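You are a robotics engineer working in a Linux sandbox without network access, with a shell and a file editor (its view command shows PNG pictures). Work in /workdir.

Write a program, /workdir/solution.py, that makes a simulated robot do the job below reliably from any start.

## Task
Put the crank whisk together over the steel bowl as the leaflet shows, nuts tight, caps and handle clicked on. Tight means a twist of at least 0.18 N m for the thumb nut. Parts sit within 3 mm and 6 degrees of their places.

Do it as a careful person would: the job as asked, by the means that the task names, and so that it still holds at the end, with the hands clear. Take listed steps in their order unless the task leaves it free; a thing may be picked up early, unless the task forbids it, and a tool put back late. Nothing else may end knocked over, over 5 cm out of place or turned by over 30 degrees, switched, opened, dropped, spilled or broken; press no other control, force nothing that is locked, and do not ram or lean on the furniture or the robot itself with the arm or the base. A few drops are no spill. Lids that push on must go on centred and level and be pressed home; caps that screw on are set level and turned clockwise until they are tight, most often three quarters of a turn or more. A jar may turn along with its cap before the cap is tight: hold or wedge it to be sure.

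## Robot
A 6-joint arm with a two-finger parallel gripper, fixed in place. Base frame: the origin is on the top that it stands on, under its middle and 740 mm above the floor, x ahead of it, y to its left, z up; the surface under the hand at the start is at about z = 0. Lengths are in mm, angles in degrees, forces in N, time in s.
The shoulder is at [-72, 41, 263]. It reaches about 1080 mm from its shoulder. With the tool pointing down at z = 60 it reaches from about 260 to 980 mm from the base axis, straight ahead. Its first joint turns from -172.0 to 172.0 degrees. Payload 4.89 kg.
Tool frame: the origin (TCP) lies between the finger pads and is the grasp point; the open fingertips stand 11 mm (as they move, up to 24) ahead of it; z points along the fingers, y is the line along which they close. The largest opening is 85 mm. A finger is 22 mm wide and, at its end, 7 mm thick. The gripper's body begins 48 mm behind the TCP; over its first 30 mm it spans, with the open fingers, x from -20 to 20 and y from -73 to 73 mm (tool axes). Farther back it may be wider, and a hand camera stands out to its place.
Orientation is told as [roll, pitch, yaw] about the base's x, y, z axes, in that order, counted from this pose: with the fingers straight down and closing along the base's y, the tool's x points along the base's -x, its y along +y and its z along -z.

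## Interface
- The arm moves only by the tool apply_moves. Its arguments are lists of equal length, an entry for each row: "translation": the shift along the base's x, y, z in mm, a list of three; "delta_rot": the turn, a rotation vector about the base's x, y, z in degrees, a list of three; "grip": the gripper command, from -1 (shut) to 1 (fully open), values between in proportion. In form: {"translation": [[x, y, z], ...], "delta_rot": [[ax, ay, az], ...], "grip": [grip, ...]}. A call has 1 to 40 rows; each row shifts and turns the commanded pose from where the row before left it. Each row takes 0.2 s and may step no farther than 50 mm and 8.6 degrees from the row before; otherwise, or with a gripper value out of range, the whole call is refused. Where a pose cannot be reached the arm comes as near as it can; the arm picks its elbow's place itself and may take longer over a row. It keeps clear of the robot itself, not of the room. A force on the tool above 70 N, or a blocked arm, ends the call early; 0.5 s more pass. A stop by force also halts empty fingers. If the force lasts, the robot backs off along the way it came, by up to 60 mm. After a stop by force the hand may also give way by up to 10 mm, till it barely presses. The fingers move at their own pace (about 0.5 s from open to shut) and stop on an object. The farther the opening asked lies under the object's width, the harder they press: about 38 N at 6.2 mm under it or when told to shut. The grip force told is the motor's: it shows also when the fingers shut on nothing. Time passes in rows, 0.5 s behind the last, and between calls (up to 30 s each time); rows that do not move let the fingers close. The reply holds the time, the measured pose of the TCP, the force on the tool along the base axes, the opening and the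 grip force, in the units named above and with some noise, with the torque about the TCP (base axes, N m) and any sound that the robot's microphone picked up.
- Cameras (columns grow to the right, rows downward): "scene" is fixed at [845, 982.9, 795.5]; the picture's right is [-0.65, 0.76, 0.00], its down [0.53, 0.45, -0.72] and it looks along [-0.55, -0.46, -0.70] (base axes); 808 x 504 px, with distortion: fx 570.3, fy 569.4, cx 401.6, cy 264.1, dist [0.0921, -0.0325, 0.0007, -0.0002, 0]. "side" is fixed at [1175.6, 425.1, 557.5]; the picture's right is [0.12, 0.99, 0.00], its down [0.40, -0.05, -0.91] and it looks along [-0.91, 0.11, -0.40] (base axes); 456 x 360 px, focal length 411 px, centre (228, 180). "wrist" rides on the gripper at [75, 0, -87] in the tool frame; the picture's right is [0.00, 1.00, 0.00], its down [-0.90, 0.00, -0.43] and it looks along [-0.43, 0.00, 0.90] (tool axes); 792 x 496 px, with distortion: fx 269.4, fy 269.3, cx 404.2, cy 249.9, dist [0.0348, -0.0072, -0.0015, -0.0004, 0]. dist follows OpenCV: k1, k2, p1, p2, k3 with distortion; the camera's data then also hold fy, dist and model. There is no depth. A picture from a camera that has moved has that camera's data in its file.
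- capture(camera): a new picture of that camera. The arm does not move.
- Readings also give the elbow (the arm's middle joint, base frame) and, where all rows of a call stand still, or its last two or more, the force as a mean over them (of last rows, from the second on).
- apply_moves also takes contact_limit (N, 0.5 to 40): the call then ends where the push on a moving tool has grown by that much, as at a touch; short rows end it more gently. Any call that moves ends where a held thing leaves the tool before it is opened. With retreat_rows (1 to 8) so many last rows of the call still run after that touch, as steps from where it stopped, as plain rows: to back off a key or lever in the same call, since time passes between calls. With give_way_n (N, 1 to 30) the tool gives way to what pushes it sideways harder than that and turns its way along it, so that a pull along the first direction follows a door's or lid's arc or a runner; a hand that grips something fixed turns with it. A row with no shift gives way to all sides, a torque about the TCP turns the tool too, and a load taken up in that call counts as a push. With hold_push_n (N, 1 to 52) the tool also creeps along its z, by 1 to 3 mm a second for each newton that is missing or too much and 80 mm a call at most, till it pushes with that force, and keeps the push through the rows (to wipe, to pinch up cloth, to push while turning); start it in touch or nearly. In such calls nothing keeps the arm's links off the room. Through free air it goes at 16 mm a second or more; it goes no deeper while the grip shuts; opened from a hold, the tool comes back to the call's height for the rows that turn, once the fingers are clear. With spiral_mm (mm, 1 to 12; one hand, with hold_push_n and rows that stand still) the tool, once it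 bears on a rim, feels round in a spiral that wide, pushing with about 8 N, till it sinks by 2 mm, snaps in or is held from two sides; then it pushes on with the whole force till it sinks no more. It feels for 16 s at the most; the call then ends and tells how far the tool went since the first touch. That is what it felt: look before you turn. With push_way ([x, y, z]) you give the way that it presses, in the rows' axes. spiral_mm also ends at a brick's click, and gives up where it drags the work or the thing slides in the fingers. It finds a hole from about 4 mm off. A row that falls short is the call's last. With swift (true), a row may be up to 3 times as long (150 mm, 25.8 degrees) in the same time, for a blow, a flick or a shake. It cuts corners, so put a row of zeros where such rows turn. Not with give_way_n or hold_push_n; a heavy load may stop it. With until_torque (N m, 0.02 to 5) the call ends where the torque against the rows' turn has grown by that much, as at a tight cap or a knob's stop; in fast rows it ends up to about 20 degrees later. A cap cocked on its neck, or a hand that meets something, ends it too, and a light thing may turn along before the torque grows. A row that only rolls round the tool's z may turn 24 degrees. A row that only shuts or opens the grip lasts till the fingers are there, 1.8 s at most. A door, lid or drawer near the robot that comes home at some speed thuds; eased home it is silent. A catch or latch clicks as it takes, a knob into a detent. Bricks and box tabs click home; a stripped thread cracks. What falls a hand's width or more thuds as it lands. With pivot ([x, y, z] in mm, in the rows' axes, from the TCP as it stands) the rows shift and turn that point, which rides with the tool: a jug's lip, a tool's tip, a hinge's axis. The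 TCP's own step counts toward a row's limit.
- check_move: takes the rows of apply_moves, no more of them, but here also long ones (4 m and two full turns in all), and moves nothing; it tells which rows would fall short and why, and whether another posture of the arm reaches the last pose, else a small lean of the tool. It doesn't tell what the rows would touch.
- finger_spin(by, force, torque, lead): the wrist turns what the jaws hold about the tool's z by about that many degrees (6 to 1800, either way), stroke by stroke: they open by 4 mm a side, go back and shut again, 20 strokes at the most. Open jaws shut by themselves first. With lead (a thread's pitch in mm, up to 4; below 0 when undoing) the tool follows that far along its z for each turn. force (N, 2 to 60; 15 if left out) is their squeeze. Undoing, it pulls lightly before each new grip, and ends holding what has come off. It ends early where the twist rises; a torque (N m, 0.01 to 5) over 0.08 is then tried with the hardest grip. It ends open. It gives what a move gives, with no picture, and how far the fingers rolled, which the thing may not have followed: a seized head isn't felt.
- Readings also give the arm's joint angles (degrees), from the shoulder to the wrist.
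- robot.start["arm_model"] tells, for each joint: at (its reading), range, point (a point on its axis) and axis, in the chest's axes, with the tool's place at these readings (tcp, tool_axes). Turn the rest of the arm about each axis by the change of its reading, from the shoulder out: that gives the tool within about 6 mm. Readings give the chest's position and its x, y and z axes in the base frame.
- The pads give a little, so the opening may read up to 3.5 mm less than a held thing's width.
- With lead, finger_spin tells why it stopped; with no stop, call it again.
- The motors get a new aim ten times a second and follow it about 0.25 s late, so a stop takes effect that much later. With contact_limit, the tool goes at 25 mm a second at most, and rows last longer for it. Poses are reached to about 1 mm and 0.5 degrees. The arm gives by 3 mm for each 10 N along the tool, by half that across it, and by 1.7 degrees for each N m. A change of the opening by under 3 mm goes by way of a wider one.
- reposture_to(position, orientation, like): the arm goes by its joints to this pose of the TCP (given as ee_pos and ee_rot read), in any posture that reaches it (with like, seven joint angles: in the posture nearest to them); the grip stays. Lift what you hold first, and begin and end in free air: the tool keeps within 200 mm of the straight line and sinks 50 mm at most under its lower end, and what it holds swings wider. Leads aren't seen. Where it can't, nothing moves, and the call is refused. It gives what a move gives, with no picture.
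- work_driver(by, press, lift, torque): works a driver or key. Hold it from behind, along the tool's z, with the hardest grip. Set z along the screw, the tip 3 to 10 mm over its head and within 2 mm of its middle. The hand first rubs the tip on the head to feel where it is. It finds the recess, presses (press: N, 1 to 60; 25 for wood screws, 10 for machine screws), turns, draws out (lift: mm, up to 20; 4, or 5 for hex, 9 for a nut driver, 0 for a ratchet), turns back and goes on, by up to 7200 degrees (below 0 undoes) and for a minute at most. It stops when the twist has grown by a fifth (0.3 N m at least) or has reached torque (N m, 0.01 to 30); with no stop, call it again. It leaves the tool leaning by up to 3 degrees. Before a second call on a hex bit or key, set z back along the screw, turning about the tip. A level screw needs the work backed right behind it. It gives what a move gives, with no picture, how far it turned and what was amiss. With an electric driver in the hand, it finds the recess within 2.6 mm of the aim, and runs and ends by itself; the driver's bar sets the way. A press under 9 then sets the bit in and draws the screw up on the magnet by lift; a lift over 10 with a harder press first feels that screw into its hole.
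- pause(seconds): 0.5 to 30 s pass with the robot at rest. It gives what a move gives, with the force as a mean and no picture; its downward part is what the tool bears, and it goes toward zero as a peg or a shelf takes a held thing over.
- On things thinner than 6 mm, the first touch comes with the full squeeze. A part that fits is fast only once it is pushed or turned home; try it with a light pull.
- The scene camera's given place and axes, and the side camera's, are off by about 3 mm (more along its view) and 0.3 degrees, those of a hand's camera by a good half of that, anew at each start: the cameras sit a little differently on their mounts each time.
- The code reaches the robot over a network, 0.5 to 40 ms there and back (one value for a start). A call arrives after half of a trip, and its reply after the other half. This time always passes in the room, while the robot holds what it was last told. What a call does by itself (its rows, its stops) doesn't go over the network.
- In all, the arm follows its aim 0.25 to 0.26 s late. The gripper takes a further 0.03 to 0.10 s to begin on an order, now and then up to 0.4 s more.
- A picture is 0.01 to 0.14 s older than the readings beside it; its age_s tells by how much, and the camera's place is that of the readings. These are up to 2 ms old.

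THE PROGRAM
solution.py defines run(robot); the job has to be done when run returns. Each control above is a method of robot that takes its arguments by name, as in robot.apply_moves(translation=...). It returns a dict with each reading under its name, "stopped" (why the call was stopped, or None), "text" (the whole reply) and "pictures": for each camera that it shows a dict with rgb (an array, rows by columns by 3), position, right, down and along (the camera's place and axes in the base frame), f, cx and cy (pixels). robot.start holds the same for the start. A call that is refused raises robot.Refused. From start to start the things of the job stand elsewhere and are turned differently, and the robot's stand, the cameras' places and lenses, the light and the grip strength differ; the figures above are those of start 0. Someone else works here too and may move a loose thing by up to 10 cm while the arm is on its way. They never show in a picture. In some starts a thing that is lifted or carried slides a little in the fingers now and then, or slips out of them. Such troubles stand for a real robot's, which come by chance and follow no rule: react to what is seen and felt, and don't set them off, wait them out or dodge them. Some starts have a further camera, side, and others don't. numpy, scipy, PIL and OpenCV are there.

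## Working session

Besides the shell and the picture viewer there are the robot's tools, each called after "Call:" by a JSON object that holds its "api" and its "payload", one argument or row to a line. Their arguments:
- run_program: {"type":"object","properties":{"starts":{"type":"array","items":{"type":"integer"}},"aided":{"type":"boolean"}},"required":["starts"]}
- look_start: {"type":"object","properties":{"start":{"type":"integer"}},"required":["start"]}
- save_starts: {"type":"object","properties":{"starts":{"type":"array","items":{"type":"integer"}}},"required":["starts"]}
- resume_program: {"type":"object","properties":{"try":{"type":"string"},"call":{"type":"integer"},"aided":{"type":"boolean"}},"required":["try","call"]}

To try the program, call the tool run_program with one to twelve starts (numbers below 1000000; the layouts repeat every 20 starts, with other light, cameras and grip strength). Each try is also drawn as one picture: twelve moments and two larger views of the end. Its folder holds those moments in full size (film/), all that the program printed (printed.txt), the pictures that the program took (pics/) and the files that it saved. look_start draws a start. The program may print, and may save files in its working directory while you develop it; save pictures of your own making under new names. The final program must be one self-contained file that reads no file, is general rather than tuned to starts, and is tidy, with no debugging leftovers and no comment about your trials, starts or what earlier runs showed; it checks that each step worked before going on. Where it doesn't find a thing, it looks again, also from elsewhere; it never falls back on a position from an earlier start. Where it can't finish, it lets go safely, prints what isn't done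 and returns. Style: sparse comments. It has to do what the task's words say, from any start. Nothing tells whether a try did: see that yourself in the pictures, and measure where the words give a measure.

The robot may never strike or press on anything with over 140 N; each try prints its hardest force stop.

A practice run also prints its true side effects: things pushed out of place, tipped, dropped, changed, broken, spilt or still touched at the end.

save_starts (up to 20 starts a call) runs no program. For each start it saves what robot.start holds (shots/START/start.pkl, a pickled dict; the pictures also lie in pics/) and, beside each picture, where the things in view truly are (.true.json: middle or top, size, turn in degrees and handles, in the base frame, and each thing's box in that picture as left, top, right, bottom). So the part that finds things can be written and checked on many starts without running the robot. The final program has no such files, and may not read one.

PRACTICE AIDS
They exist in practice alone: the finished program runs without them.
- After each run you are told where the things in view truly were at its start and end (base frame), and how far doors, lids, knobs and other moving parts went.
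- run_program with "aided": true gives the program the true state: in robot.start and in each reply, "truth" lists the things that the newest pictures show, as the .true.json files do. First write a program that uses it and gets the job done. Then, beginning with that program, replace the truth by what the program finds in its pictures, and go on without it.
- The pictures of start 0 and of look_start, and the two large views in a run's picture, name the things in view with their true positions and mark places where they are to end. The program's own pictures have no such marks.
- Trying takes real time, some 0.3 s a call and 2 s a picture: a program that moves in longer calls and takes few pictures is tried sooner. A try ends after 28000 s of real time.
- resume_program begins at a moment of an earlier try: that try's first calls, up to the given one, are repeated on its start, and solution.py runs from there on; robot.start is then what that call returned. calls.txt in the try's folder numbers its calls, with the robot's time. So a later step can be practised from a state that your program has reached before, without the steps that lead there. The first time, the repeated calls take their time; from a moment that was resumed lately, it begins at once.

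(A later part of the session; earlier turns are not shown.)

Call:
{"api": "run_program", "payload": {
  "starts": [120,121,122,123,124,125,126,127,128,129]
}}

```text
start 120: the program ran to its end; ended at 1234 s after 619 calls; force stops 0; side effects: none; picture: runs/040_start120/film.png
truly, at the start (base frame, mm): whisk stand middle [120.0, 401.0, 79.0], turned 154.0 degrees; bowl ring middle [-64.0, 214.0, 6.0], turned 73.0 degrees; footed steel bowl middle [-244.0, 371.0, 52.0], turned 45.0 degrees; gear bridge middle [-39.0, 614.0, 37.0], turned -137.0 degrees; spacer middle [373.0, 611.0, 20.0], turned -81.0 degrees; wire whisk middle [290.0, 931.0, 64.0], turned 105.0 degrees; small gear middle [467.0, 806.0, 9.0], turned -117.0 degrees; spacer middle [229.0, 706.0, 20.0], turned -165.0 degrees; wire whisk middle [279.0, 566.0, 22.0], turned -30.0 degrees; small gear middle [225.0, 968.0, 9.0], turned 141.0 degrees; crank gear middle [123.0, 908.0, 32.0], turned 35.0 degrees; sugar funnel middle [233.0, 877.0, 116.0], turned 45.0 degrees; thumb nut middle [427.0, 398.0, 8.0], turned 140.0 degrees; spindle cap middle [267.0, 761.0, 7.0], turned -104.0 degrees; thumb nut middle [198.0, 609.0, 8.0], turned 144.0 degrees; spindle cap middle [272.0, 629.0, 7.0], turned 9.0 degrees
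truly, at the end (base frame, mm): whisk stand middle [120.0, 400.0, 79.0], turned 154.0 degrees; bowl ring middle [120.0, 400.0, 24.0], turned 92.0 degrees; footed steel bowl middle [120.0, 399.0, 70.0], turned -56.0 degrees; gear bridge middle [133.0, 424.0, 169.0], turned -26.0 degrees; spacer middle [234.0, 343.0, 113.0], turned -108.0 degrees; wire whisk middle [158.0, 382.0, 111.0], turned 142.0 degrees; small gear middle [83.0, 419.0, 158.0], turned -28.0 degrees; spacer middle [5.0, 456.0, 113.0], turned -146.0 degrees; wire whisk middle [83.0, 418.0, 111.0], turned -85.0 degrees; small gear middle [158.0, 382.0, 158.0], turned -171.0 degrees; crank gear middle [134.0, 393.0, 181.0], turned -25.0 degrees; sugar funnel middle [149.0, 457.0, 148.0], turned 23.0 degrees; thumb nut middle [235.0, 343.0, 153.0], turned 125.0 degrees; spindle cap middle [158.0, 382.0, 175.0], turned 115.0 degrees; thumb nut middle [5.0, 456.0, 153.0], turned 172.0 degrees; spindle cap middle [83.0, 418.0, 175.0], turned 88.0 degrees

start 121: the program ran to its end; ended at 1320 s after 710 calls; force stops 0; side effects: none; picture: runs/040_start121/film.png
truly, at the start (base frame, mm): whisk stand middle [381.0, 290.0, 79.0], turned 4.0 degrees; bowl ring middle [129.0, 258.0, 6.0], turned -16.0 degrees; footed steel bowl middle [-3.0, 488.0, 52.0], turned -82.0 degrees; gear bridge middle [406.0, 442.0, 37.0], turned 0.0 degrees; spacer middle [650.0, 277.0, 20.0], turned 160.0 degrees; wire whisk middle [801.0, 324.0, 22.0], turned -142.0 degrees; small gear middle [839.0, 535.0, 9.0], turned -117.0 degrees; spacer middle [657.0, 331.0, 20.0], turned -90.0 degrees; wire whisk middle [798.0, 219.0, 22.0], turned -115.0 degrees; small gear middle [588.0, 288.0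, 9.0], turned 159.0 degrees; crank gear middle [767.0, 193.0, 32.0], turned 47.0 degrees; sugar funnel middle [785.0, 455.0, 116.0], turned 0.0 degrees; thumb nut middle [715.0, 542.0, 8.0], turned 179.0 degrees; spindle cap middle [592.0, 197.0, 7.0], turned -68.0 degrees; thumb nut middle [610.0, 376.0, 8.0], turned -114.0 degrees; spindle cap middle [874.0, 329.0, 7.0], turned 29.0 degrees
truly, at the end (base frame, mm): whisk stand middle [381.0, 289.0, 79.0], turned 4.0 degrees; bowl ring middle [379.0, 289.0, 24.0], turned -10.0 degrees; footed steel bowl middle [380.0, 289.0, 70.0], turned -149.0 degrees; gear bridge middle [379.0, 316.0, 169.0], turned 4.0 degrees; spacer middle [509.0, 297.0, 113.0], turned 174.0 degrees; wire whisk middle [339.0, 285.0, 111.0], turned -137.0 degrees; small gear middle [422.0, 291.0, 158.0], turned 106.0 degrees; spacer middle [253.0, 281.0, 113.0], turned -157.0 degrees; wire whisk middle [422.0, 291.0, 111.0], turned 179.0 degrees; small gear middle [339.0, 285.0, 158.0], turned 42.0 degrees; crank gear middle [396.0, 289.0, 181.0], turned 4.0 degrees; sugar funnel middle [377.0, 352.0, 148.0], turned 63.0 degrees; thumb nut middle [508.0, 297.0, 153.0], turned -98.0 degrees; spindle cap middle [339.0, 285.0, 175.0], turned -45.0 degrees; thumb nut middle [253.0, 281.0, 153.0], turned -37.0 degrees; spindle cap middle [422.0, 291.0, 175.0], turned 22.0 degrees

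start 122: the program ran to its end; ended at 1222 s after 619 calls; force stops 0; side effects: none; picture: runs/040_start122/film.png
truly, at the start (base frame, mm): whisk stand middle [383.0, -97.0, 79.0], turned 58.0 degrees; bowl ring middle [213.0, 101.0, 6.0], turned -71.0 degrees; footed steel bowl middle [381.0, 300.0, 52.0], turned 44.0 degrees; gear bridge middle [592.0, 49.0, 37.0], turned -43.0 degrees; spacer middle [648.0, -159.0, 20.0], turned -173.0 degrees; wire whisk middle [597.0, -169.0, 22.0], turned 148.0 degrees; small gear middle [944.0, -116.0, 9.0], turned 112.0 degrees; spacer middle [667.0, -432.0, 20.0], turned -135.0 degrees; wire whisk middle [850.0, -284.0, 26.0], turned 9.0 degrees; small gear middle [750.0, -463.0, 9.0], turned 92.0 degrees; crank gear middle [656.0, -264.0, 32.0], turned -14.0 degrees; sugar funnel middle [865.0, -236.0, 116.0], turned -40.0 degrees; thumb nut middle [675.0, -516.0, 8.0], turned -35.0 degrees; spindle cap middle [701.0, -399.0, 7.0], turned 125.0 degrees; thumb nut middle [921.0, -403.0, 8.0], turned -130.0 degrees; spindle cap middle [415.0, -418.0, 7.0], turned -74.0 degrees
truly, at the end (base frame, mm): whisk stand middle [382.0, -96.0, 79.0], turned 58.0 degrees; bowl ring middle [381.0, -96.0, 24.0], turned -130.0 degrees; footed steel bowl middle [382.0, -96.0, 70.0], turned -71.0 degrees; gear bridge middle [406.0, -111.0, 169.0], turned -122.0 degrees; spacer middle [450.0, 12.0, 113.0], turned -131.0 degrees; wire whisk middle [406.0, -61.0, 111.0], turned -105.0 degrees; small gear middle [944.0, -116.0, 9.0], turned 112.0 degrees; spacer middle [314.0, -205.0, 113.0], turned 97.0 degrees; wire whisk middle [858.0, -252.0, 26.0], turned 32.0 degrees; small gear middle [750.0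, -463.0, 9.0], turned 92.0 degrees; crank gear middle [656.0, -264.0, 32.0], turned -14.0 degrees; sugar funnel middle [876.0, -220.0, 116.0], turned -36.0 degrees; thumb nut middle [314.0, -205.0, 153.0], turned -60.0 degrees; spindle cap middle [701.0, -399.0, 7.0], turned 125.0 degrees; thumb nut middle [450.0, 12.0, 153.0], turned -154.0 degrees; spindle cap middle [415.0, -418.0, 7.0], turned -74.0 degrees
Stopped, as the whisk could not be built in: no way to take it. Not built in: whisk, gear, gear, cap, cap, funnel, crank, handle, blue cap.

start 123: the program ran to its end; ended at 1128 s after 593 calls; force stops 0; side effects: none; picture: runs/040_start123/film.png
truly, at the start (base frame, mm): whisk stand middle [470.0, -81.0, 79.0], turned -45.0 degrees; bowl ring middle [286.0, 112.0, 6.0], turned -33.0 degrees; footed steel bowl middle [344.0, 379.0, 52.0], turned -55.0 degrees; gear bridge middle [571.0, 82.0, 37.0], turned -46.0 degrees; spacer middle [649.0, -178.0, 20.0], turned -143.0 degrees; wire whisk middle [875.0, -319.0, 22.0], turned -57.0 degrees; small gear middle [710.0, -234.0, 9.0], turned -52.0 degrees; spacer middle [628.0, -324.0, 20.0], turned -20.0 degrees; wire whisk middle [786.0, -429.0, 22.0], turned 149.0 degrees; small gear middle [620.0, -230.0, 9.0], turned -170.0 degrees; crank gear middle [407.0, -435.0, 32.0], turned 178.0 degrees; sugar funnel middle [831.0, -244.0, 116.0], turned -51.0 degrees; thumb nut middle [337.0, -224.0, 8.0], turned 2.0 degrees; spindle cap middle [570.0, -38.0, 7.0], turned 130.0 degrees; thumb nut middle [664.0, -410.0, 8.0], turned -14.0 degrees; spindle cap middle [492.0, -258.0, 7.0], turned 13.0 degrees
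truly, at the end (base frame, mm): whisk stand middle [470.0, -81.0, 79.0], turned -45.0 degrees; bowl ring middle [469.0, -83.0, 24.0], turned -23.0 degrees; footed steel bowl middle [468.0, -82.0, 70.0], turned -134.0 degrees; gear bridge middle [489.0, -63.0, 169.0], turned -45.0 degrees; spacer middle [379.0, 9.0, 113.0], turned 147.0 degrees; wire whisk middle [500.0, -113.0, 111.0], turned -150.0 degrees; small gear middle [500.0, -113.0, 158.0], turned 39.0 degrees; spacer middle [560.0, -172.0, 113.0], turned -10.0 degrees; wire whisk middle [441.0, -52.0, 111.0], turned 175.0 degrees; small gear middle [441.0, -52.0, 158.0], turned 61.0 degrees; crank gear middle [480.0, -93.0, 181.0], turned -45.0 degrees; sugar funnel middle [515.0, -37.0, 148.0], turned 9.0 degrees; thumb nut middle [379.0, 9.0, 153.0], turned -49.0 degrees; spindle cap middle [500.0, -113.0, 175.0], turned 1.0 degrees; thumb nut middle [560.0, -172.0, 153.0], turned -35.0 degrees; spindle cap middle [441.0, -52.0, 175.0], turned -77.0 degrees

start 124: the program ran to its end; ended at 1704 s after 1021 calls; force stops 0; side effects: none; picture: runs/040_start124/film.png
truly, at the start (base frame, mm): whisk stand middle [470.0, -59.0, 79.0], turned -49.0 degrees; bowl ring middle [279.0, 97.0, 6.0], turned -43.0 degrees; footed steel bowl middle [336.0, 368.0, 52.0], turned -116.0 degrees; gear bridge middle [576.0, 72.0, 37.0], turned -51.0 degrees; spacer middle [861.0, -372.0, 20.0], turned -75.0 degrees; wire whisk middle [903.0, -66.0, 22.0], turned -51.0 degrees; small gear middle [543.0, -512.0, 9.0], turned 74.0 degrees; spacer middle [961.0, -314.0, 20.0], turned 38.0 degrees; wire whisk middle [438.0, -349.0, 22.0], turned 31.0 degrees; small gear middle [775.0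, -44.0, 9.0], turned -45.0 degrees; crank gear middle [643.0, -367.0, 32.0], turned 39.0 degrees; sugar funnel middle [868.0, -244.0, 116.0], turned -45.0 degrees; thumb nut middle [622.0, -236.0, 8.0], turned 106.0 degrees; spindle cap middle [424.0, -339.0, 7.0], turned 136.0 degrees; thumb nut middle [415.0, -260.0, 8.0], turned 164.0 degrees; spindle cap middle [393.0, -202.0, 7.0], turned 115.0 degrees
truly, at the end (base frame, mm): whisk stand middle [469.0, -59.0, 79.0], turned -48.0 degrees; bowl ring middle [470.0, -58.0, 24.0], turned -24.0 degrees; footed steel bowl middle [469.0, -59.0, 70.0], turned 172.0 degrees; gear bridge middle [490.0, -41.0, 169.0], turned -48.0 degrees; spacer middle [554.0, -154.0, 113.0], turned -51.0 degrees; wire whisk middle [496.0, -91.0, 111.0], turned 14.0 degrees; small gear middle [442.0, -27.0, 158.0], turned 64.0 degrees; spacer middle [384.0, 37.0, 113.0], turned -86.0 degrees; wire whisk middle [442.0, -27.0, 111.0], turned 137.0 degrees; small gear middle [496.0, -91.0, 158.0], turned -109.0 degrees; crank gear middle [479.0, -70.0, 181.0], turned -49.0 degrees; sugar funnel middle [517.0, -17.0, 148.0], turned 11.0 degrees; thumb nut middle [554.0, -155.0, 153.0], turned 63.0 degrees; spindle cap middle [442.0, -27.0, 175.0], turned 163.0 degrees; thumb nut middle [384.0, 37.0, 153.0], turned -161.0 degrees; spindle cap middle [496.0, -91.0, 175.0], turned 21.0 degrees

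start 125: the program ran to its end; ended at 1169 s after 633 calls; force stops 0; side effects: none; picture: runs/040_start125/film.png
truly, at the start (base frame, mm): whisk stand middle [415.0, -191.0, 79.0], turned 75.0 degrees; bowl ring middle [208.0, -35.0, 6.0], turned -51.0 degrees; footed steel bowl middle [361.0, 319.0, 52.0], turned 106.0 degrees; gear bridge middle [597.0, -19.0, 37.0], turned -44.0 degrees; spacer middle [925.0, -413.0, 20.0], turned 157.0 degrees; wire whisk middle [562.0, -386.0, 22.0], turned -54.0 degrees; small gear middle [708.0, -456.0, 9.0], turned 169.0 degrees; spacer middle [584.0, -337.0, 20.0], turned -71.0 degrees; wire whisk middle [778.0, -452.0, 22.0], turned 176.0 degrees; small gear middle [658.0, -505.0, 9.0], turned 66.0 degrees; crank gear middle [678.0, -318.0, 32.0], turned -46.0 degrees; sugar funnel middle [858.0, -309.0, 116.0], turned -59.0 degrees; thumb nut middle [607.0, -247.0, 8.0], turned -167.0 degrees; spindle cap middle [561.0, -411.0, 7.0], turned -50.0 degrees; thumb nut middle [884.0, -460.0, 8.0], turned -112.0 degrees; spindle cap middle [816.0, -538.0, 7.0], turned -154.0 degrees
truly, at the end (base frame, mm): whisk stand middle [414.0, -191.0, 79.0], turned 75.0 degrees; bowl ring middle [414.0, -191.0, 24.0], turned -60.0 degrees; footed steel bowl middle [414.0, -190.0, 70.0], turned 15.0 degrees; gear bridge middle [441.0, -198.0, 169.0], turned -105.0 degrees; spacer middle [380.0, -315.0, 113.0], turned -144.0 degrees; wire whisk middle [424.0, -151.0, 111.0], turned -50.0 degrees; small gear middle [404.0, -232.0, 158.0], turned 119.0 degrees; spacer middle [447.0, -67.0, 113.0], turned -92.0 degrees; wire whisk middle [404.0, -232.0, 111.0], turned -7.0 degrees; small gear middle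 [425.0, -151.0, 158.0], turned 75.0 degrees; crank gear middle [410.0, -206.0, 181.0], turned -105.0 degrees; sugar funnel middle [476.0, -208.0, 148.0], turned -49.0 degrees; thumb nut middle [381.0, -314.0, 153.0], turned 168.0 degrees; spindle cap middle [424.0, -151.0, 175.0], turned -80.0 degrees; thumb nut middle [447.0, -67.0, 153.0], turned -127.0 degrees; spindle cap middle [404.0, -232.0, 175.0], turned 165.0 degrees

start 126: the program ran to its end; ended at 1263 s after 702 calls; force stops 0; side effects: none; picture: runs/040_start126/film.png
truly, at the start (base frame, mm): whisk stand middle [462.0, -146.0, 79.0], turned -39.0 degrees; bowl ring middle [205.0, -40.0, 6.0], turned -55.0 degrees; footed steel bowl middle [358.0, 185.0, 52.0], turned -47.0 degrees; gear bridge middle [570.0, 0.0, 37.0], turned -42.0 degrees; spacer middle [441.0, -447.0, 20.0], turned -13.0 degrees; wire whisk middle [623.0, -479.0, 22.0], turned -45.0 degrees; small gear middle [687.0, -333.0, 9.0], turned -29.0 degrees; spacer middle [869.0, -487.0, 20.0], turned -32.0 degrees; wire whisk middle [780.0, -172.0, 64.0], turned -43.0 degrees; small gear middle [759.0, -359.0, 9.0], turned -2.0 degrees; crank gear middle [646.0, -278.0, 32.0], turned -122.0 degrees; sugar funnel middle [874.0, -286.0, 116.0], turned -30.0 degrees; thumb nut middle [767.0, -609.0, 8.0], turned -154.0 degrees; spindle cap middle [511.0, -365.0, 7.0], turned -96.0 degrees; thumb nut middle [476.0, -406.0, 8.0], turned 123.0 degrees; spindle cap middle [768.0, -440.0, 7.0], turned -113.0 degrees
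truly, at the end (base frame, mm): whisk stand middle [462.0, -146.0, 79.0], turned -39.0 degrees; bowl ring middle [462.0, -145.0, 24.0], turned -55.0 degrees; footed steel bowl middle [462.0, -144.0, 70.0], turned -91.0 degrees; gear bridge middle [480.0, -125.0, 169.0], turned -39.0 degrees; spacer middle [562.0, -227.0, 113.0], turned 72.0 degrees; wire whisk middle [430.0, -120.0, 111.0], turned 14.0 degrees; small gear middle [430.0, -120.0, 158.0], turned -34.0 degrees; spacer middle [364.0, -65.0, 113.0], turned 104.0 degrees; wire whisk middle [496.0, -173.0, 111.0], turned -136.0 degrees; small gear middle [497.0, -173.0, 158.0], turned -77.0 degrees; crank gear middle [475.0, -155.0, 181.0], turned -39.0 degrees; sugar funnel middle [503.0, -98.0, 148.0], turned 35.0 degrees; thumb nut middle [363.0, -65.0, 153.0], turned -19.0 degrees; spindle cap middle [496.0, -173.0, 175.0], turned -94.0 degrees; thumb nut middle [561.0, -227.0, 153.0], turned -176.0 degrees; spindle cap middle [430.0, -120.0, 175.0], turned -109.0 degrees

start 127: the program ran to its end; ended at 1313 s after 750 calls; force stops 0; side effects: none; picture: runs/040_start127/film.png
truly, at the start (base frame, mm): whisk stand middle [475.0, -142.0, 79.0], turned -45.0 degrees; bowl ring middle [221.0, -21.0, 6.0], turned -70.0 degrees; footed steel bowl middle [334.0, 196.0, 52.0], turned -44.0 degrees; gear bridge middle [579.0, -11.0, 37.0], turned -51.0 degrees; spacer middle [830.0, -159.0, 20.0], turned 58.0 degrees; wire whisk middle [982.0, -312.0, 22.0], turned 41.0 degrees; small gear middle [556.0, -602.0, 9.0], turned -154.0 degrees; spacer middle [782.0, -504.0, 20.0], turned 29.0 degrees; wire whisk middle [906.0, -243.0, 25.0], turned 160.0 degrees; small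 gear middle [554.0, -397.0, 9.0], turned 113.0 degrees; crank gear middle [705.0, -274.0, 32.0], turned -45.0 degrees; sugar funnel middle [859.0, -302.0, 116.0], turned -46.0 degrees; thumb nut middle [698.0, -435.0, 8.0], turned -171.0 degrees; spindle cap middle [672.0, -626.0, 7.0], turned 71.0 degrees; thumb nut middle [472.0, -306.0, 8.0], turned 31.0 degrees; spindle cap middle [799.0, -364.0, 7.0], turned 179.0 degrees
truly, at the end (base frame, mm): whisk stand middle [475.0, -142.0, 79.0], turned -45.0 degrees; bowl ring middle [476.0, -142.0, 24.0], turned -108.0 degrees; footed steel bowl middle [476.0, -143.0, 70.0], turned -84.0 degrees; gear bridge middle [496.0, -123.0, 169.0], turned -45.0 degrees; spacer middle [385.0, -52.0, 113.0], turned 160.0 degrees; wire whisk middle [506.0, -172.0, 111.0], turned 166.0 degrees; small gear middle [446.0, -113.0, 158.0], turned -145.0 degrees; spacer middle [566.0, -232.0, 113.0], turned 38.0 degrees; wire whisk middle [446.0, -113.0, 111.0], turned 108.0 degrees; small gear middle [506.0, -172.0, 158.0], turned 158.0 degrees; crank gear middle [487.0, -153.0, 181.0], turned -46.0 degrees; sugar funnel middle [521.0, -98.0, 148.0], turned 15.0 degrees; thumb nut middle [566.0, -233.0, 153.0], turned 167.0 degrees; spindle cap middle [446.0, -113.0, 175.0], turned 91.0 degrees; thumb nut middle [385.0, -52.0, 153.0], turned -79.0 degrees; spindle cap middle [506.0, -172.0, 175.0], turned 89.0 degrees

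start 128: the program ran to its end; ended at 1130 s after 617 calls; force stops 0; side effects: none; picture: runs/040_start128/film.png
truly, at the start (base frame, mm): whisk stand middle [425.0, 277.0, 79.0], turned -2.0 degrees; bowl ring middle [141.0, 297.0, 6.0], turned 30.0 degrees; footed steel bowl middle [58.0, 545.0, 52.0], turned -158.0 degrees; gear bridge middle [442.0, 468.0, 37.0], turned 0.0 degrees; spacer middle [904.0, 273.0, 20.0], turned 1.0 degrees; wire whisk middle [657.0, 454.0, 78.0], turned 0.0 degrees; small gear middle [912.0, 94.0, 9.0], turned 91.0 degrees; spacer middle [814.0, 268.0, 20.0], turned -97.0 degrees; wire whisk middle [845.0, 205.0, 22.0], turned 149.0 degrees; small gear middle [697.0, 195.0, 9.0], turned -178.0 degrees; crank gear middle [739.0, 359.0, 32.0], turned 7.0 degrees; sugar funnel middle [822.0, 453.0, 116.0], turned 0.0 degrees; thumb nut middle [424.0, 105.0, 8.0], turned -9.0 degrees; spindle cap middle [595.0, 143.0, 7.0], turned 117.0 degrees; thumb nut middle [717.0, 584.0, 8.0], turned -3.0 degrees; spindle cap middle [627.0, 312.0, 7.0], turned 69.0 degrees
truly, at the end (base frame, mm): whisk stand middle [425.0, 277.0, 79.0], turned -2.0 degrees; bowl ring middle [425.0, 277.0, 24.0], turned -71.0 degrees; footed steel bowl middle [425.0, 276.0, 70.0], turned 151.0 degrees; gear bridge middle [426.0, 304.0, 170.0], turned -2.0 degrees; spacer middle [297.0, 280.0, 113.0], turned 0.0 degrees; wire whisk middle [468.0, 275.0, 111.0], turned -22.0 degrees; small gear middle [468.0, 275.0, 158.0], turned 99.0 degrees; spacer middle [553.0, 273.0, 113.0], turned -49.0 degrees; wire whisk middle [383.0, 277.0, 111.0], turned -7.0 degrees; small gear middle [383.0, 277.0, 158.0], turned 160.0 degrees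; crank gear middle [440.0, 276.0, 181.0], turned -1.0 degrees; sugar funnel middle [427.0, 340.0, 149.0], turned 58.0 degrees; thumb nut middle [297.0, 280.0, 153.0], turned -59.0 degrees; spindle cap middle [383.0, 277.0, 175.0], turned 128.0 degrees; thumb nut middle [553.0, 273.0, 153.0], turned -21.0 degrees; spindle cap middle [468.0, 275.0, 175.0], turned 117.0 degrees

start 129: the program ran to its end; ended at 1280 s after 694 calls; force stops 0; side effects: none; picture: runs/040_start129/film.png
truly, at the start (base frame, mm): whisk stand middle [348.0, 44.0, 79.0], turned 89.0 degrees; bowl ring middle [190.0, 93.0, 6.0], turned 15.0 degrees; footed steel bowl middle [111.0, 316.0, 52.0], turned -173.0 degrees; gear bridge middle [427.0, 278.0, 37.0], turned -2.0 degrees; spacer middle [935.0, -20.0, 20.0], turned 0.0 degrees; wire whisk middle [835.0, 393.0, 23.0], turned -84.0 degrees; small gear middle [682.0, 191.0, 9.0], turned 53.0 degrees; spacer middle [598.0, 164.0, 20.0], turned 132.0 degrees; wire whisk middle [741.0, 89.0, 22.0], turned 4.0 degrees; small gear middle [785.0, 443.0, 9.0], turned 76.0 degrees; crank gear middle [499.0, 114.0, 32.0], turned -145.0 degrees; sugar funnel middle [832.0, 302.0, 116.0], turned 2.0 degrees; thumb nut middle [900.0, 111.0, 8.0], turned 166.0 degrees; spindle cap middle [709.0, 74.0, 7.0], turned -171.0 degrees; thumb nut middle [805.0, -102.0, 8.0], turned -151.0 degrees; spindle cap middle [651.0, -19.0, 7.0], turned -98.0 degrees
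truly, at the end (base frame, mm): whisk stand middle [345.0, 44.0, 79.0], turned 89.0 degrees; bowl ring middle [345.0, 44.0, 24.0], turned 10.0 degrees; footed steel bowl middle [346.0, 44.0, 70.0], turned 96.0 degrees; gear bridge middle [374.0, 43.0, 170.0], turned -91.0 degrees; spacer middle [347.0, 171.0, 113.0], turned 101.0 degrees; wire whisk middle [346.0, 2.0, 111.0], turned -104.0 degrees; small gear middle [346.0, 2.0, 158.0], turned -177.0 degrees; spacer middle [344.0, -84.0, 113.0], turned 60.0 degrees; wire whisk middle [347.0, 86.0, 111.0], turned -160.0 degrees; small gear middle [347.0, 86.0, 158.0], turned -54.0 degrees; crank gear middle [346.0, 28.0, 181.0], turned -89.0 degrees; sugar funnel middle [410.0, 43.0, 149.0], turned -19.0 degrees; thumb nut middle [347.0, 172.0, 153.0], turned 146.0 degrees; spindle cap middle [347.0, 86.0, 175.0], turned 128.0 degrees; thumb nut middle [343.0, -84.0, 153.0], turned 158.0 degrees; spindle cap middle [346.0, 2.0, 175.0], turned -158.0 degrees
```

View /workdir/runs/040_start122/film.png

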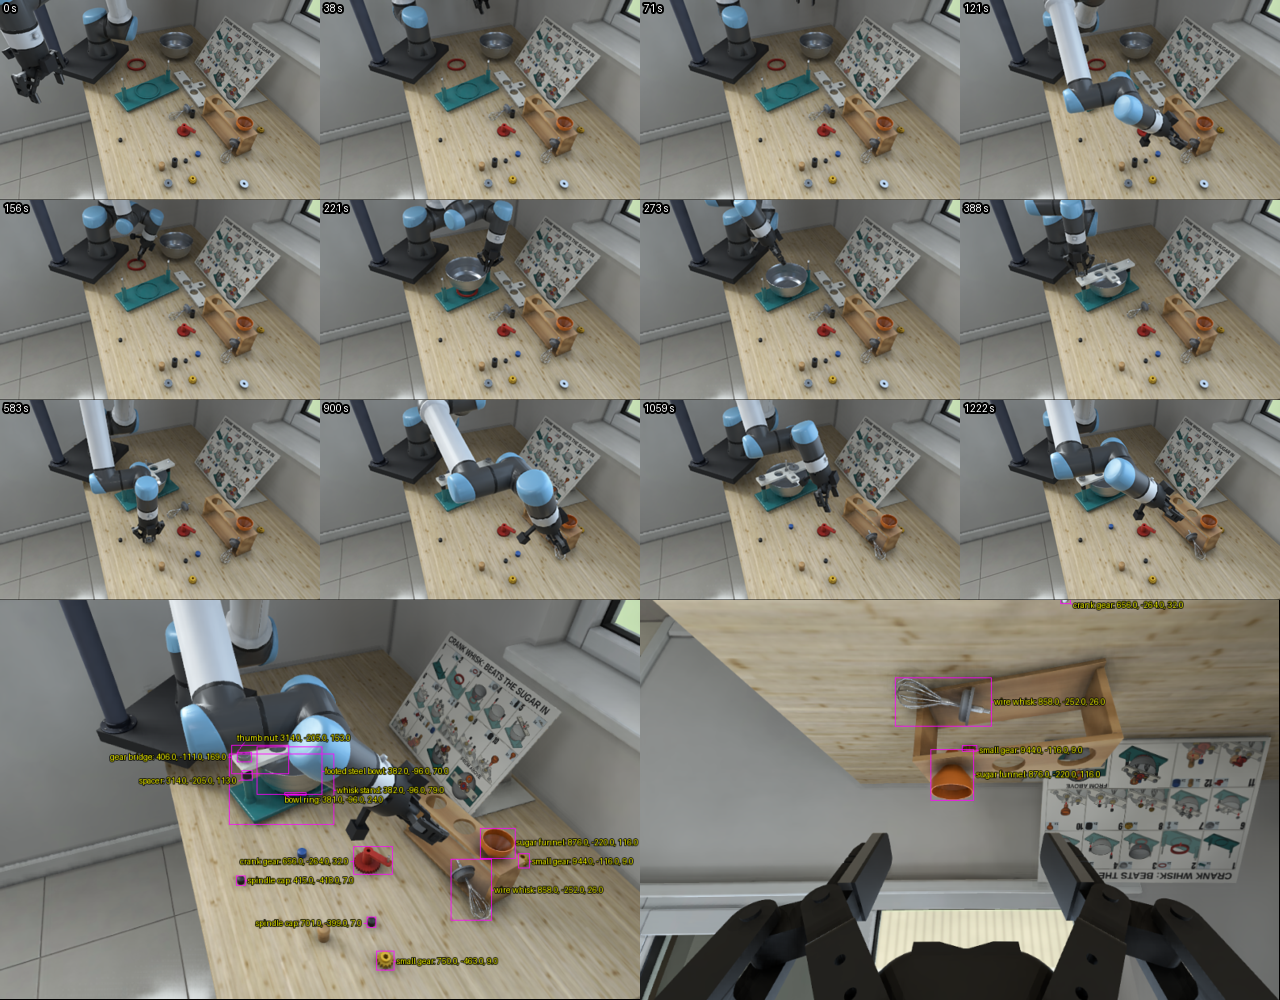

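```bash
cd /workdir; cat src/z_debug.py; cat sc.py; ls runs | grep -E "start(2|22|42|62|82|102|122)$"; ls runs/040_start122 ; ls runs/040_start122/pics | wc -l
```

```text
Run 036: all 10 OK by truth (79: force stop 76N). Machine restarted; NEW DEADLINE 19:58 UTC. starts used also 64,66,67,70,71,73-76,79
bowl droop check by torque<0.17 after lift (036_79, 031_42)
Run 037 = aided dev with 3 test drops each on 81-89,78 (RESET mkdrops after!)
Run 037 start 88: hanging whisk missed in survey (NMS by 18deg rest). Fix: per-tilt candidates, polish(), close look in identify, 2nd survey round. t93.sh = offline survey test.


import pickle, time, traceback  #D
DEBUG = {"n": 0, "calls": 0}  #D
#D
#D
def log(*items):  #D
    def text(x):  #D
        if isinstance(x, (float, np.floating)): return f"{x:.2f}"  #D
        if isinstance(x, np.ndarray): return "[" + " ".join(f"{v:.1f}" for v in x.ravel()) + "]"  #D
        if isinstance(x, (list, tuple)): return "(" + " ".join(map(text, x)) + ")"  #D
        return str(x)  #D
    with open("log.txt", "a") as f: print(*map(text, items), file=f)  #D
#D
#D
def note(reply):  #D
    DEBUG["calls"] += 1  #D
    with open("replies.txt", "a") as f: print(DEBUG["calls"], reply["text"].replace("\n", " | "), file=f)  #D
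    sounds = [line for line in reply["text"].splitlines() if any(w in line for w in ("sound", "heard", "click", "thud", "crack"))]  #D
    if reply["stopped"] or sounds: log("   ! call", DEBUG["calls"], str(reply["stopped"]).split(";")[0][:110], *sounds)  #D
#D
#D
def keep(view, scene, reply):  #D
    DEBUG["n"] += 1  #D
    log(f"   pic {DEBUG['n']}")  #D
    pickle.dump(dict(tool=(view.tool.p, view.tool.R), width=view.width, mount=(view.mount.p, view.mount.R), focal=view.focal, centre=view.centre, dist=view.dist, png=cv2.imencode(".png", view.rgb)[1], state=state(scene), truth=reply.get("truth"), time=scene.arm.reply["time_s"]), open(f"p{DEBUG['n']:03d}.pkl", "wb"))  #D
#D
#D
def state(scene):  #D
    hosts = [None if t.host is None else -1 if t.host is scene.arm else scene.things.index(t.host) for t in scene.things]  #D
    return dict(things=[(t.kind, t.pose.p, t.pose.R, h) for t, h in zip(scene.things, hosts)], tint=scene.tint, half=scene.half, table=None if scene.table is None else (scene.table.p, scene.table.R))  #D
#D
#D
def dump(scene):  #D
    import resource  #D
    log("END", scene.arm.reply["time_s"], time.process_time(), resource.getrusage(resource.RUSAGE_SELF).ru_maxrss // 1000, "MB")  #D
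    pickle.dump(state(scene), open("end.pkl", "wb"))  #D
#D
#D
DROPS, UNTIL = [], 99  #D
TESTS = {}  #D
#D
#D
def pick_test(robot):  #D
    global DROPS, UNTIL  #D
    for key, (drops, until) in TESTS.items():  #D
        if norm(np.array(robot.start["ee_pos"][:2]) - key) < 2: DROPS, UNTIL = list(drops), until  #D
#D
#D
def test_drop(job):  #D
    kind, tilt, height, *aside = DROPS.pop(0)  #D
    arm, scene, thing = job.arm, job.scene, job.arm.held  #D
    log("TEST DROP", kind, tilt, height)  #D
    spots = [spot.shifted(height * Z) for spot in free_spots(scene, thing, tilt, 90)]  #D
    if aside: spots = [job.goal @ Pose([*aside[0], height], turn(tilt * X) @ turn(aside[1] * Z))]  #D
    if job.carry(spots, 0) is None: log("   no way to drop"); return  #D
    job.safe = None  #D
    arm.lost = arm.let_go(None)  #D
    arm.grip(arm.width + 25)  #D
    raise Trouble("test drop")  #D
from rv import *
class FakeArm:
    def __init__(s,tool,w): s.tool=s.pose=s.aim=tool; s.width=s.opening=w
    def reaches(s,p): return True
    def follow(s,p,*a,**k): s.tool=s.pose=s.aim=p[-1]
def scene_at(d,n):
    v=pic(d,n); sc=Scene.__new__(Scene); sc.arm=FakeArm(v.tool,v.width); sc.mount=v.mount; sc.lens=pic(d,n); st=v.state
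    sc.things=v.things; sc.tint=st['tint']; sc.half=st['half']; sc.table=Pose(*st['table']); sc.arm.held=None
    poses=[t.pose for t in v.things]
    for t,h,p in zip(v.things,v.hosts,poses):
        if h is not None:
            t.host=sc.arm if h<0 else v.things[h]; t.seat=(v.tool if h<0 else poses[h]).inverse()@p
            if h<0: sc.arm.held=t
    sc.unknown=[]; sc.reserved=[]; sc.misses=[]; sc.fallen=set(); sc.walls=[]; first=next(P for P in (pickle.load(open(f,"rb"))["state"]["things"] for f in sorted(glob.glob(d+"/p*.pkl"))) if len(P)>=5); now=sc.things; sc.things=[Thing(k,Pose(a,R)) for k,a,R,h in first]; sc.raise_walls(); sc.things=now; return sc,v
018_start2
021_start2
023_start2
025_start2
031_start42
032_start2
034_start2
035_start62
037_start82
038_start102
040_start122
calls.txt
film
film.png
pics
printed.txt
solution.py
304
```

```bash
cd /workdir && head -5 runs/040_start122/calls.txt | cut -c1-300; awk '{print}' runs/040_start122/calls.txt | sed -n 330,480p | cut -c1-170; ls runs/040_start122/pics | tail -8; cat runs/040_start122/pics/$(ls runs/040_start122/pics | grep json | tail -1)
```

```text
1 1.4 s apply_moves
2 1.4 s check_move
3 6.4 s apply_moves
4 6.5 s capture
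5 6.5 s check_move
330 753.5 s check_move
331 758.0 s apply_moves
332 758.0 s capture
333 758.1 s check_move
334 760.3 s apply_moves
335 760.3 s capture
336 762.2 s check_move
337 765.1 s apply_moves
338 765.1 s check_move
339 765.1 s capture
340 765.5 s check_move
341 768.6 s apply_moves
342 768.6 s capture
343 768.8 s check_move
344 771.1 s apply_moves
345 771.1 s capture
346 771.2 s check_move
347 774.6 s apply_moves
348 774.6 s capture
349 775.2 s check_move
350 776.7 s apply_moves
351 776.7 s capture
352 776.9 s check_move
353 780.2 s apply_moves
354 780.3 s capture
355 780.4 s check_move
356 782.7 s apply_moves
357 782.7 s capture
358 786.1 s check_move
359 788.9 s apply_moves
360 788.9 s check_move
361 788.9 s capture
362 789.8 s apply_moves
363 793.5 s apply_moves
364 794.2 s apply_moves
365 795.1 s apply_moves
366 795.2 s capture
367 799.4 s apply_moves
368 799.7 s check_move
369 806.8 s apply_moves
370 806.8 s check_move
371 806.8 s capture
372 808.3 s apply_moves
373 814.6 s apply_moves
374 820.1 s apply_moves
375 823.2 s apply_moves
376 825.0 s apply_moves
377 826.3 s apply_moves
378 827.6 s apply_moves
379 828.3 s apply_moves
380 829.2 s apply_moves
381 829.3 s check_move
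382 831.4 s apply_moves
383 831.4 s capture
384 834.7 s check_move
385 838.9 s apply_moves
386 838.9 s check_move
387 838.9 s capture
388 840.2 s apply_moves
389 843.2 s apply_moves
390 845.1 s apply_moves
391 846.7 s check_move
392 852.2 s apply_moves
393 852.3 s check_move
394 852.3 s capture
395 853.5 s apply_moves
396 856.3 s apply_moves
397 858.2 s apply_moves
398 859.9 s check_move
399 866.0 s apply_moves
400 866.0 s check_move
401 866.0 s capture
402 867.1 s apply_moves
403 870.4 s apply_moves
404 872.5 s apply_moves
405 874.2 s check_move
406 880.7 s apply_moves
407 880.7 s check_move
408 880.8 s capture
409 881.8 s apply_moves
410 885.5 s apply_moves
411 886.3 s apply_moves
412 887.0 s apply_moves
413 887.9 s apply_moves
414 888.8 s apply_moves
415 891.5 s apply_moves
416 891.7 s check_move
417 894.6 s apply_moves
418 894.6 s capture
419 894.8 s check_move
420 900.3 s apply_moves
421 900.3 s capture
422 900.4 s check_move
423 902.5 s apply_moves
424 902.6 s capture
425 905.0 s check_move
426 906.7 s apply_moves
427 906.7 s capture
428 906.9 s check_move
429 910.4 s apply_moves
430 910.4 s capture
431 910.6 s check_move
432 912.9 s apply_moves
433 912.9 s capture
434 917.7 s check_move
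435 919.4 s apply_moves
436 919.4 s capture
437 919.6 s check_move
438 922.9 s apply_moves
439 922.9 s capture
440 923.0 s check_move
441 927.6 s apply_moves
442 927.6 s capture
443 935.6 s check_move
444 937.5 s apply_moves
445 937.6 s capture
446 937.7 s check_move
447 942.5 s apply_moves
448 942.5 s capture
449 947.3 s check_move
450 952.6 s apply_moves
451 952.7 s check_move
452 952.7 s capture
453 952.9 s check_move
454 954.5 s apply_moves
455 954.5 s capture
456 954.6 s check_move
457 957.9 s apply_moves
458 958.0 s capture
459 958.1 s check_move
460 960.4 s apply_moves
461 960.4 s capture
462 967.6 s check_move
463 971.1 s apply_moves
464 971.2 s capture
465 971.3 s check_move
466 974.8 s apply_moves
467 974.9 s capture
468 975.0 s check_move
469 977.3 s apply_moves
470 977.4 s capture
471 982.7 s check_move
472 984.4 s apply_moves
473 984.4 s capture
474 984.5 s check_move
475 988.0 s apply_moves
476 988.0 s capture
477 988.2 s check_move
478 992.7 s apply_moves
479 992.7 s capture
480 1001.5 s check_move
658_wrist.json
658_wrist.png
661_wrist.json
661_wrist.png
664_wrist.json
664_wrist.png
667_wrist.json
667_wrist.png
{"position": [669.0, -399.4, 167.3], "right": [-0.7037, 0.7105, 0.0012], "down": [0.2363, 0.2324, 0.9435], "along": [0.6701, 0.6642, -0.3314], "f": 269.4, "cx": 404.2, "cy": 249.9, "fy": 269.3, "dist": [0.0348, -0.0072, -0.0015, -0.0004, 0], "model": "radial", "age_s": 0.018}
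```

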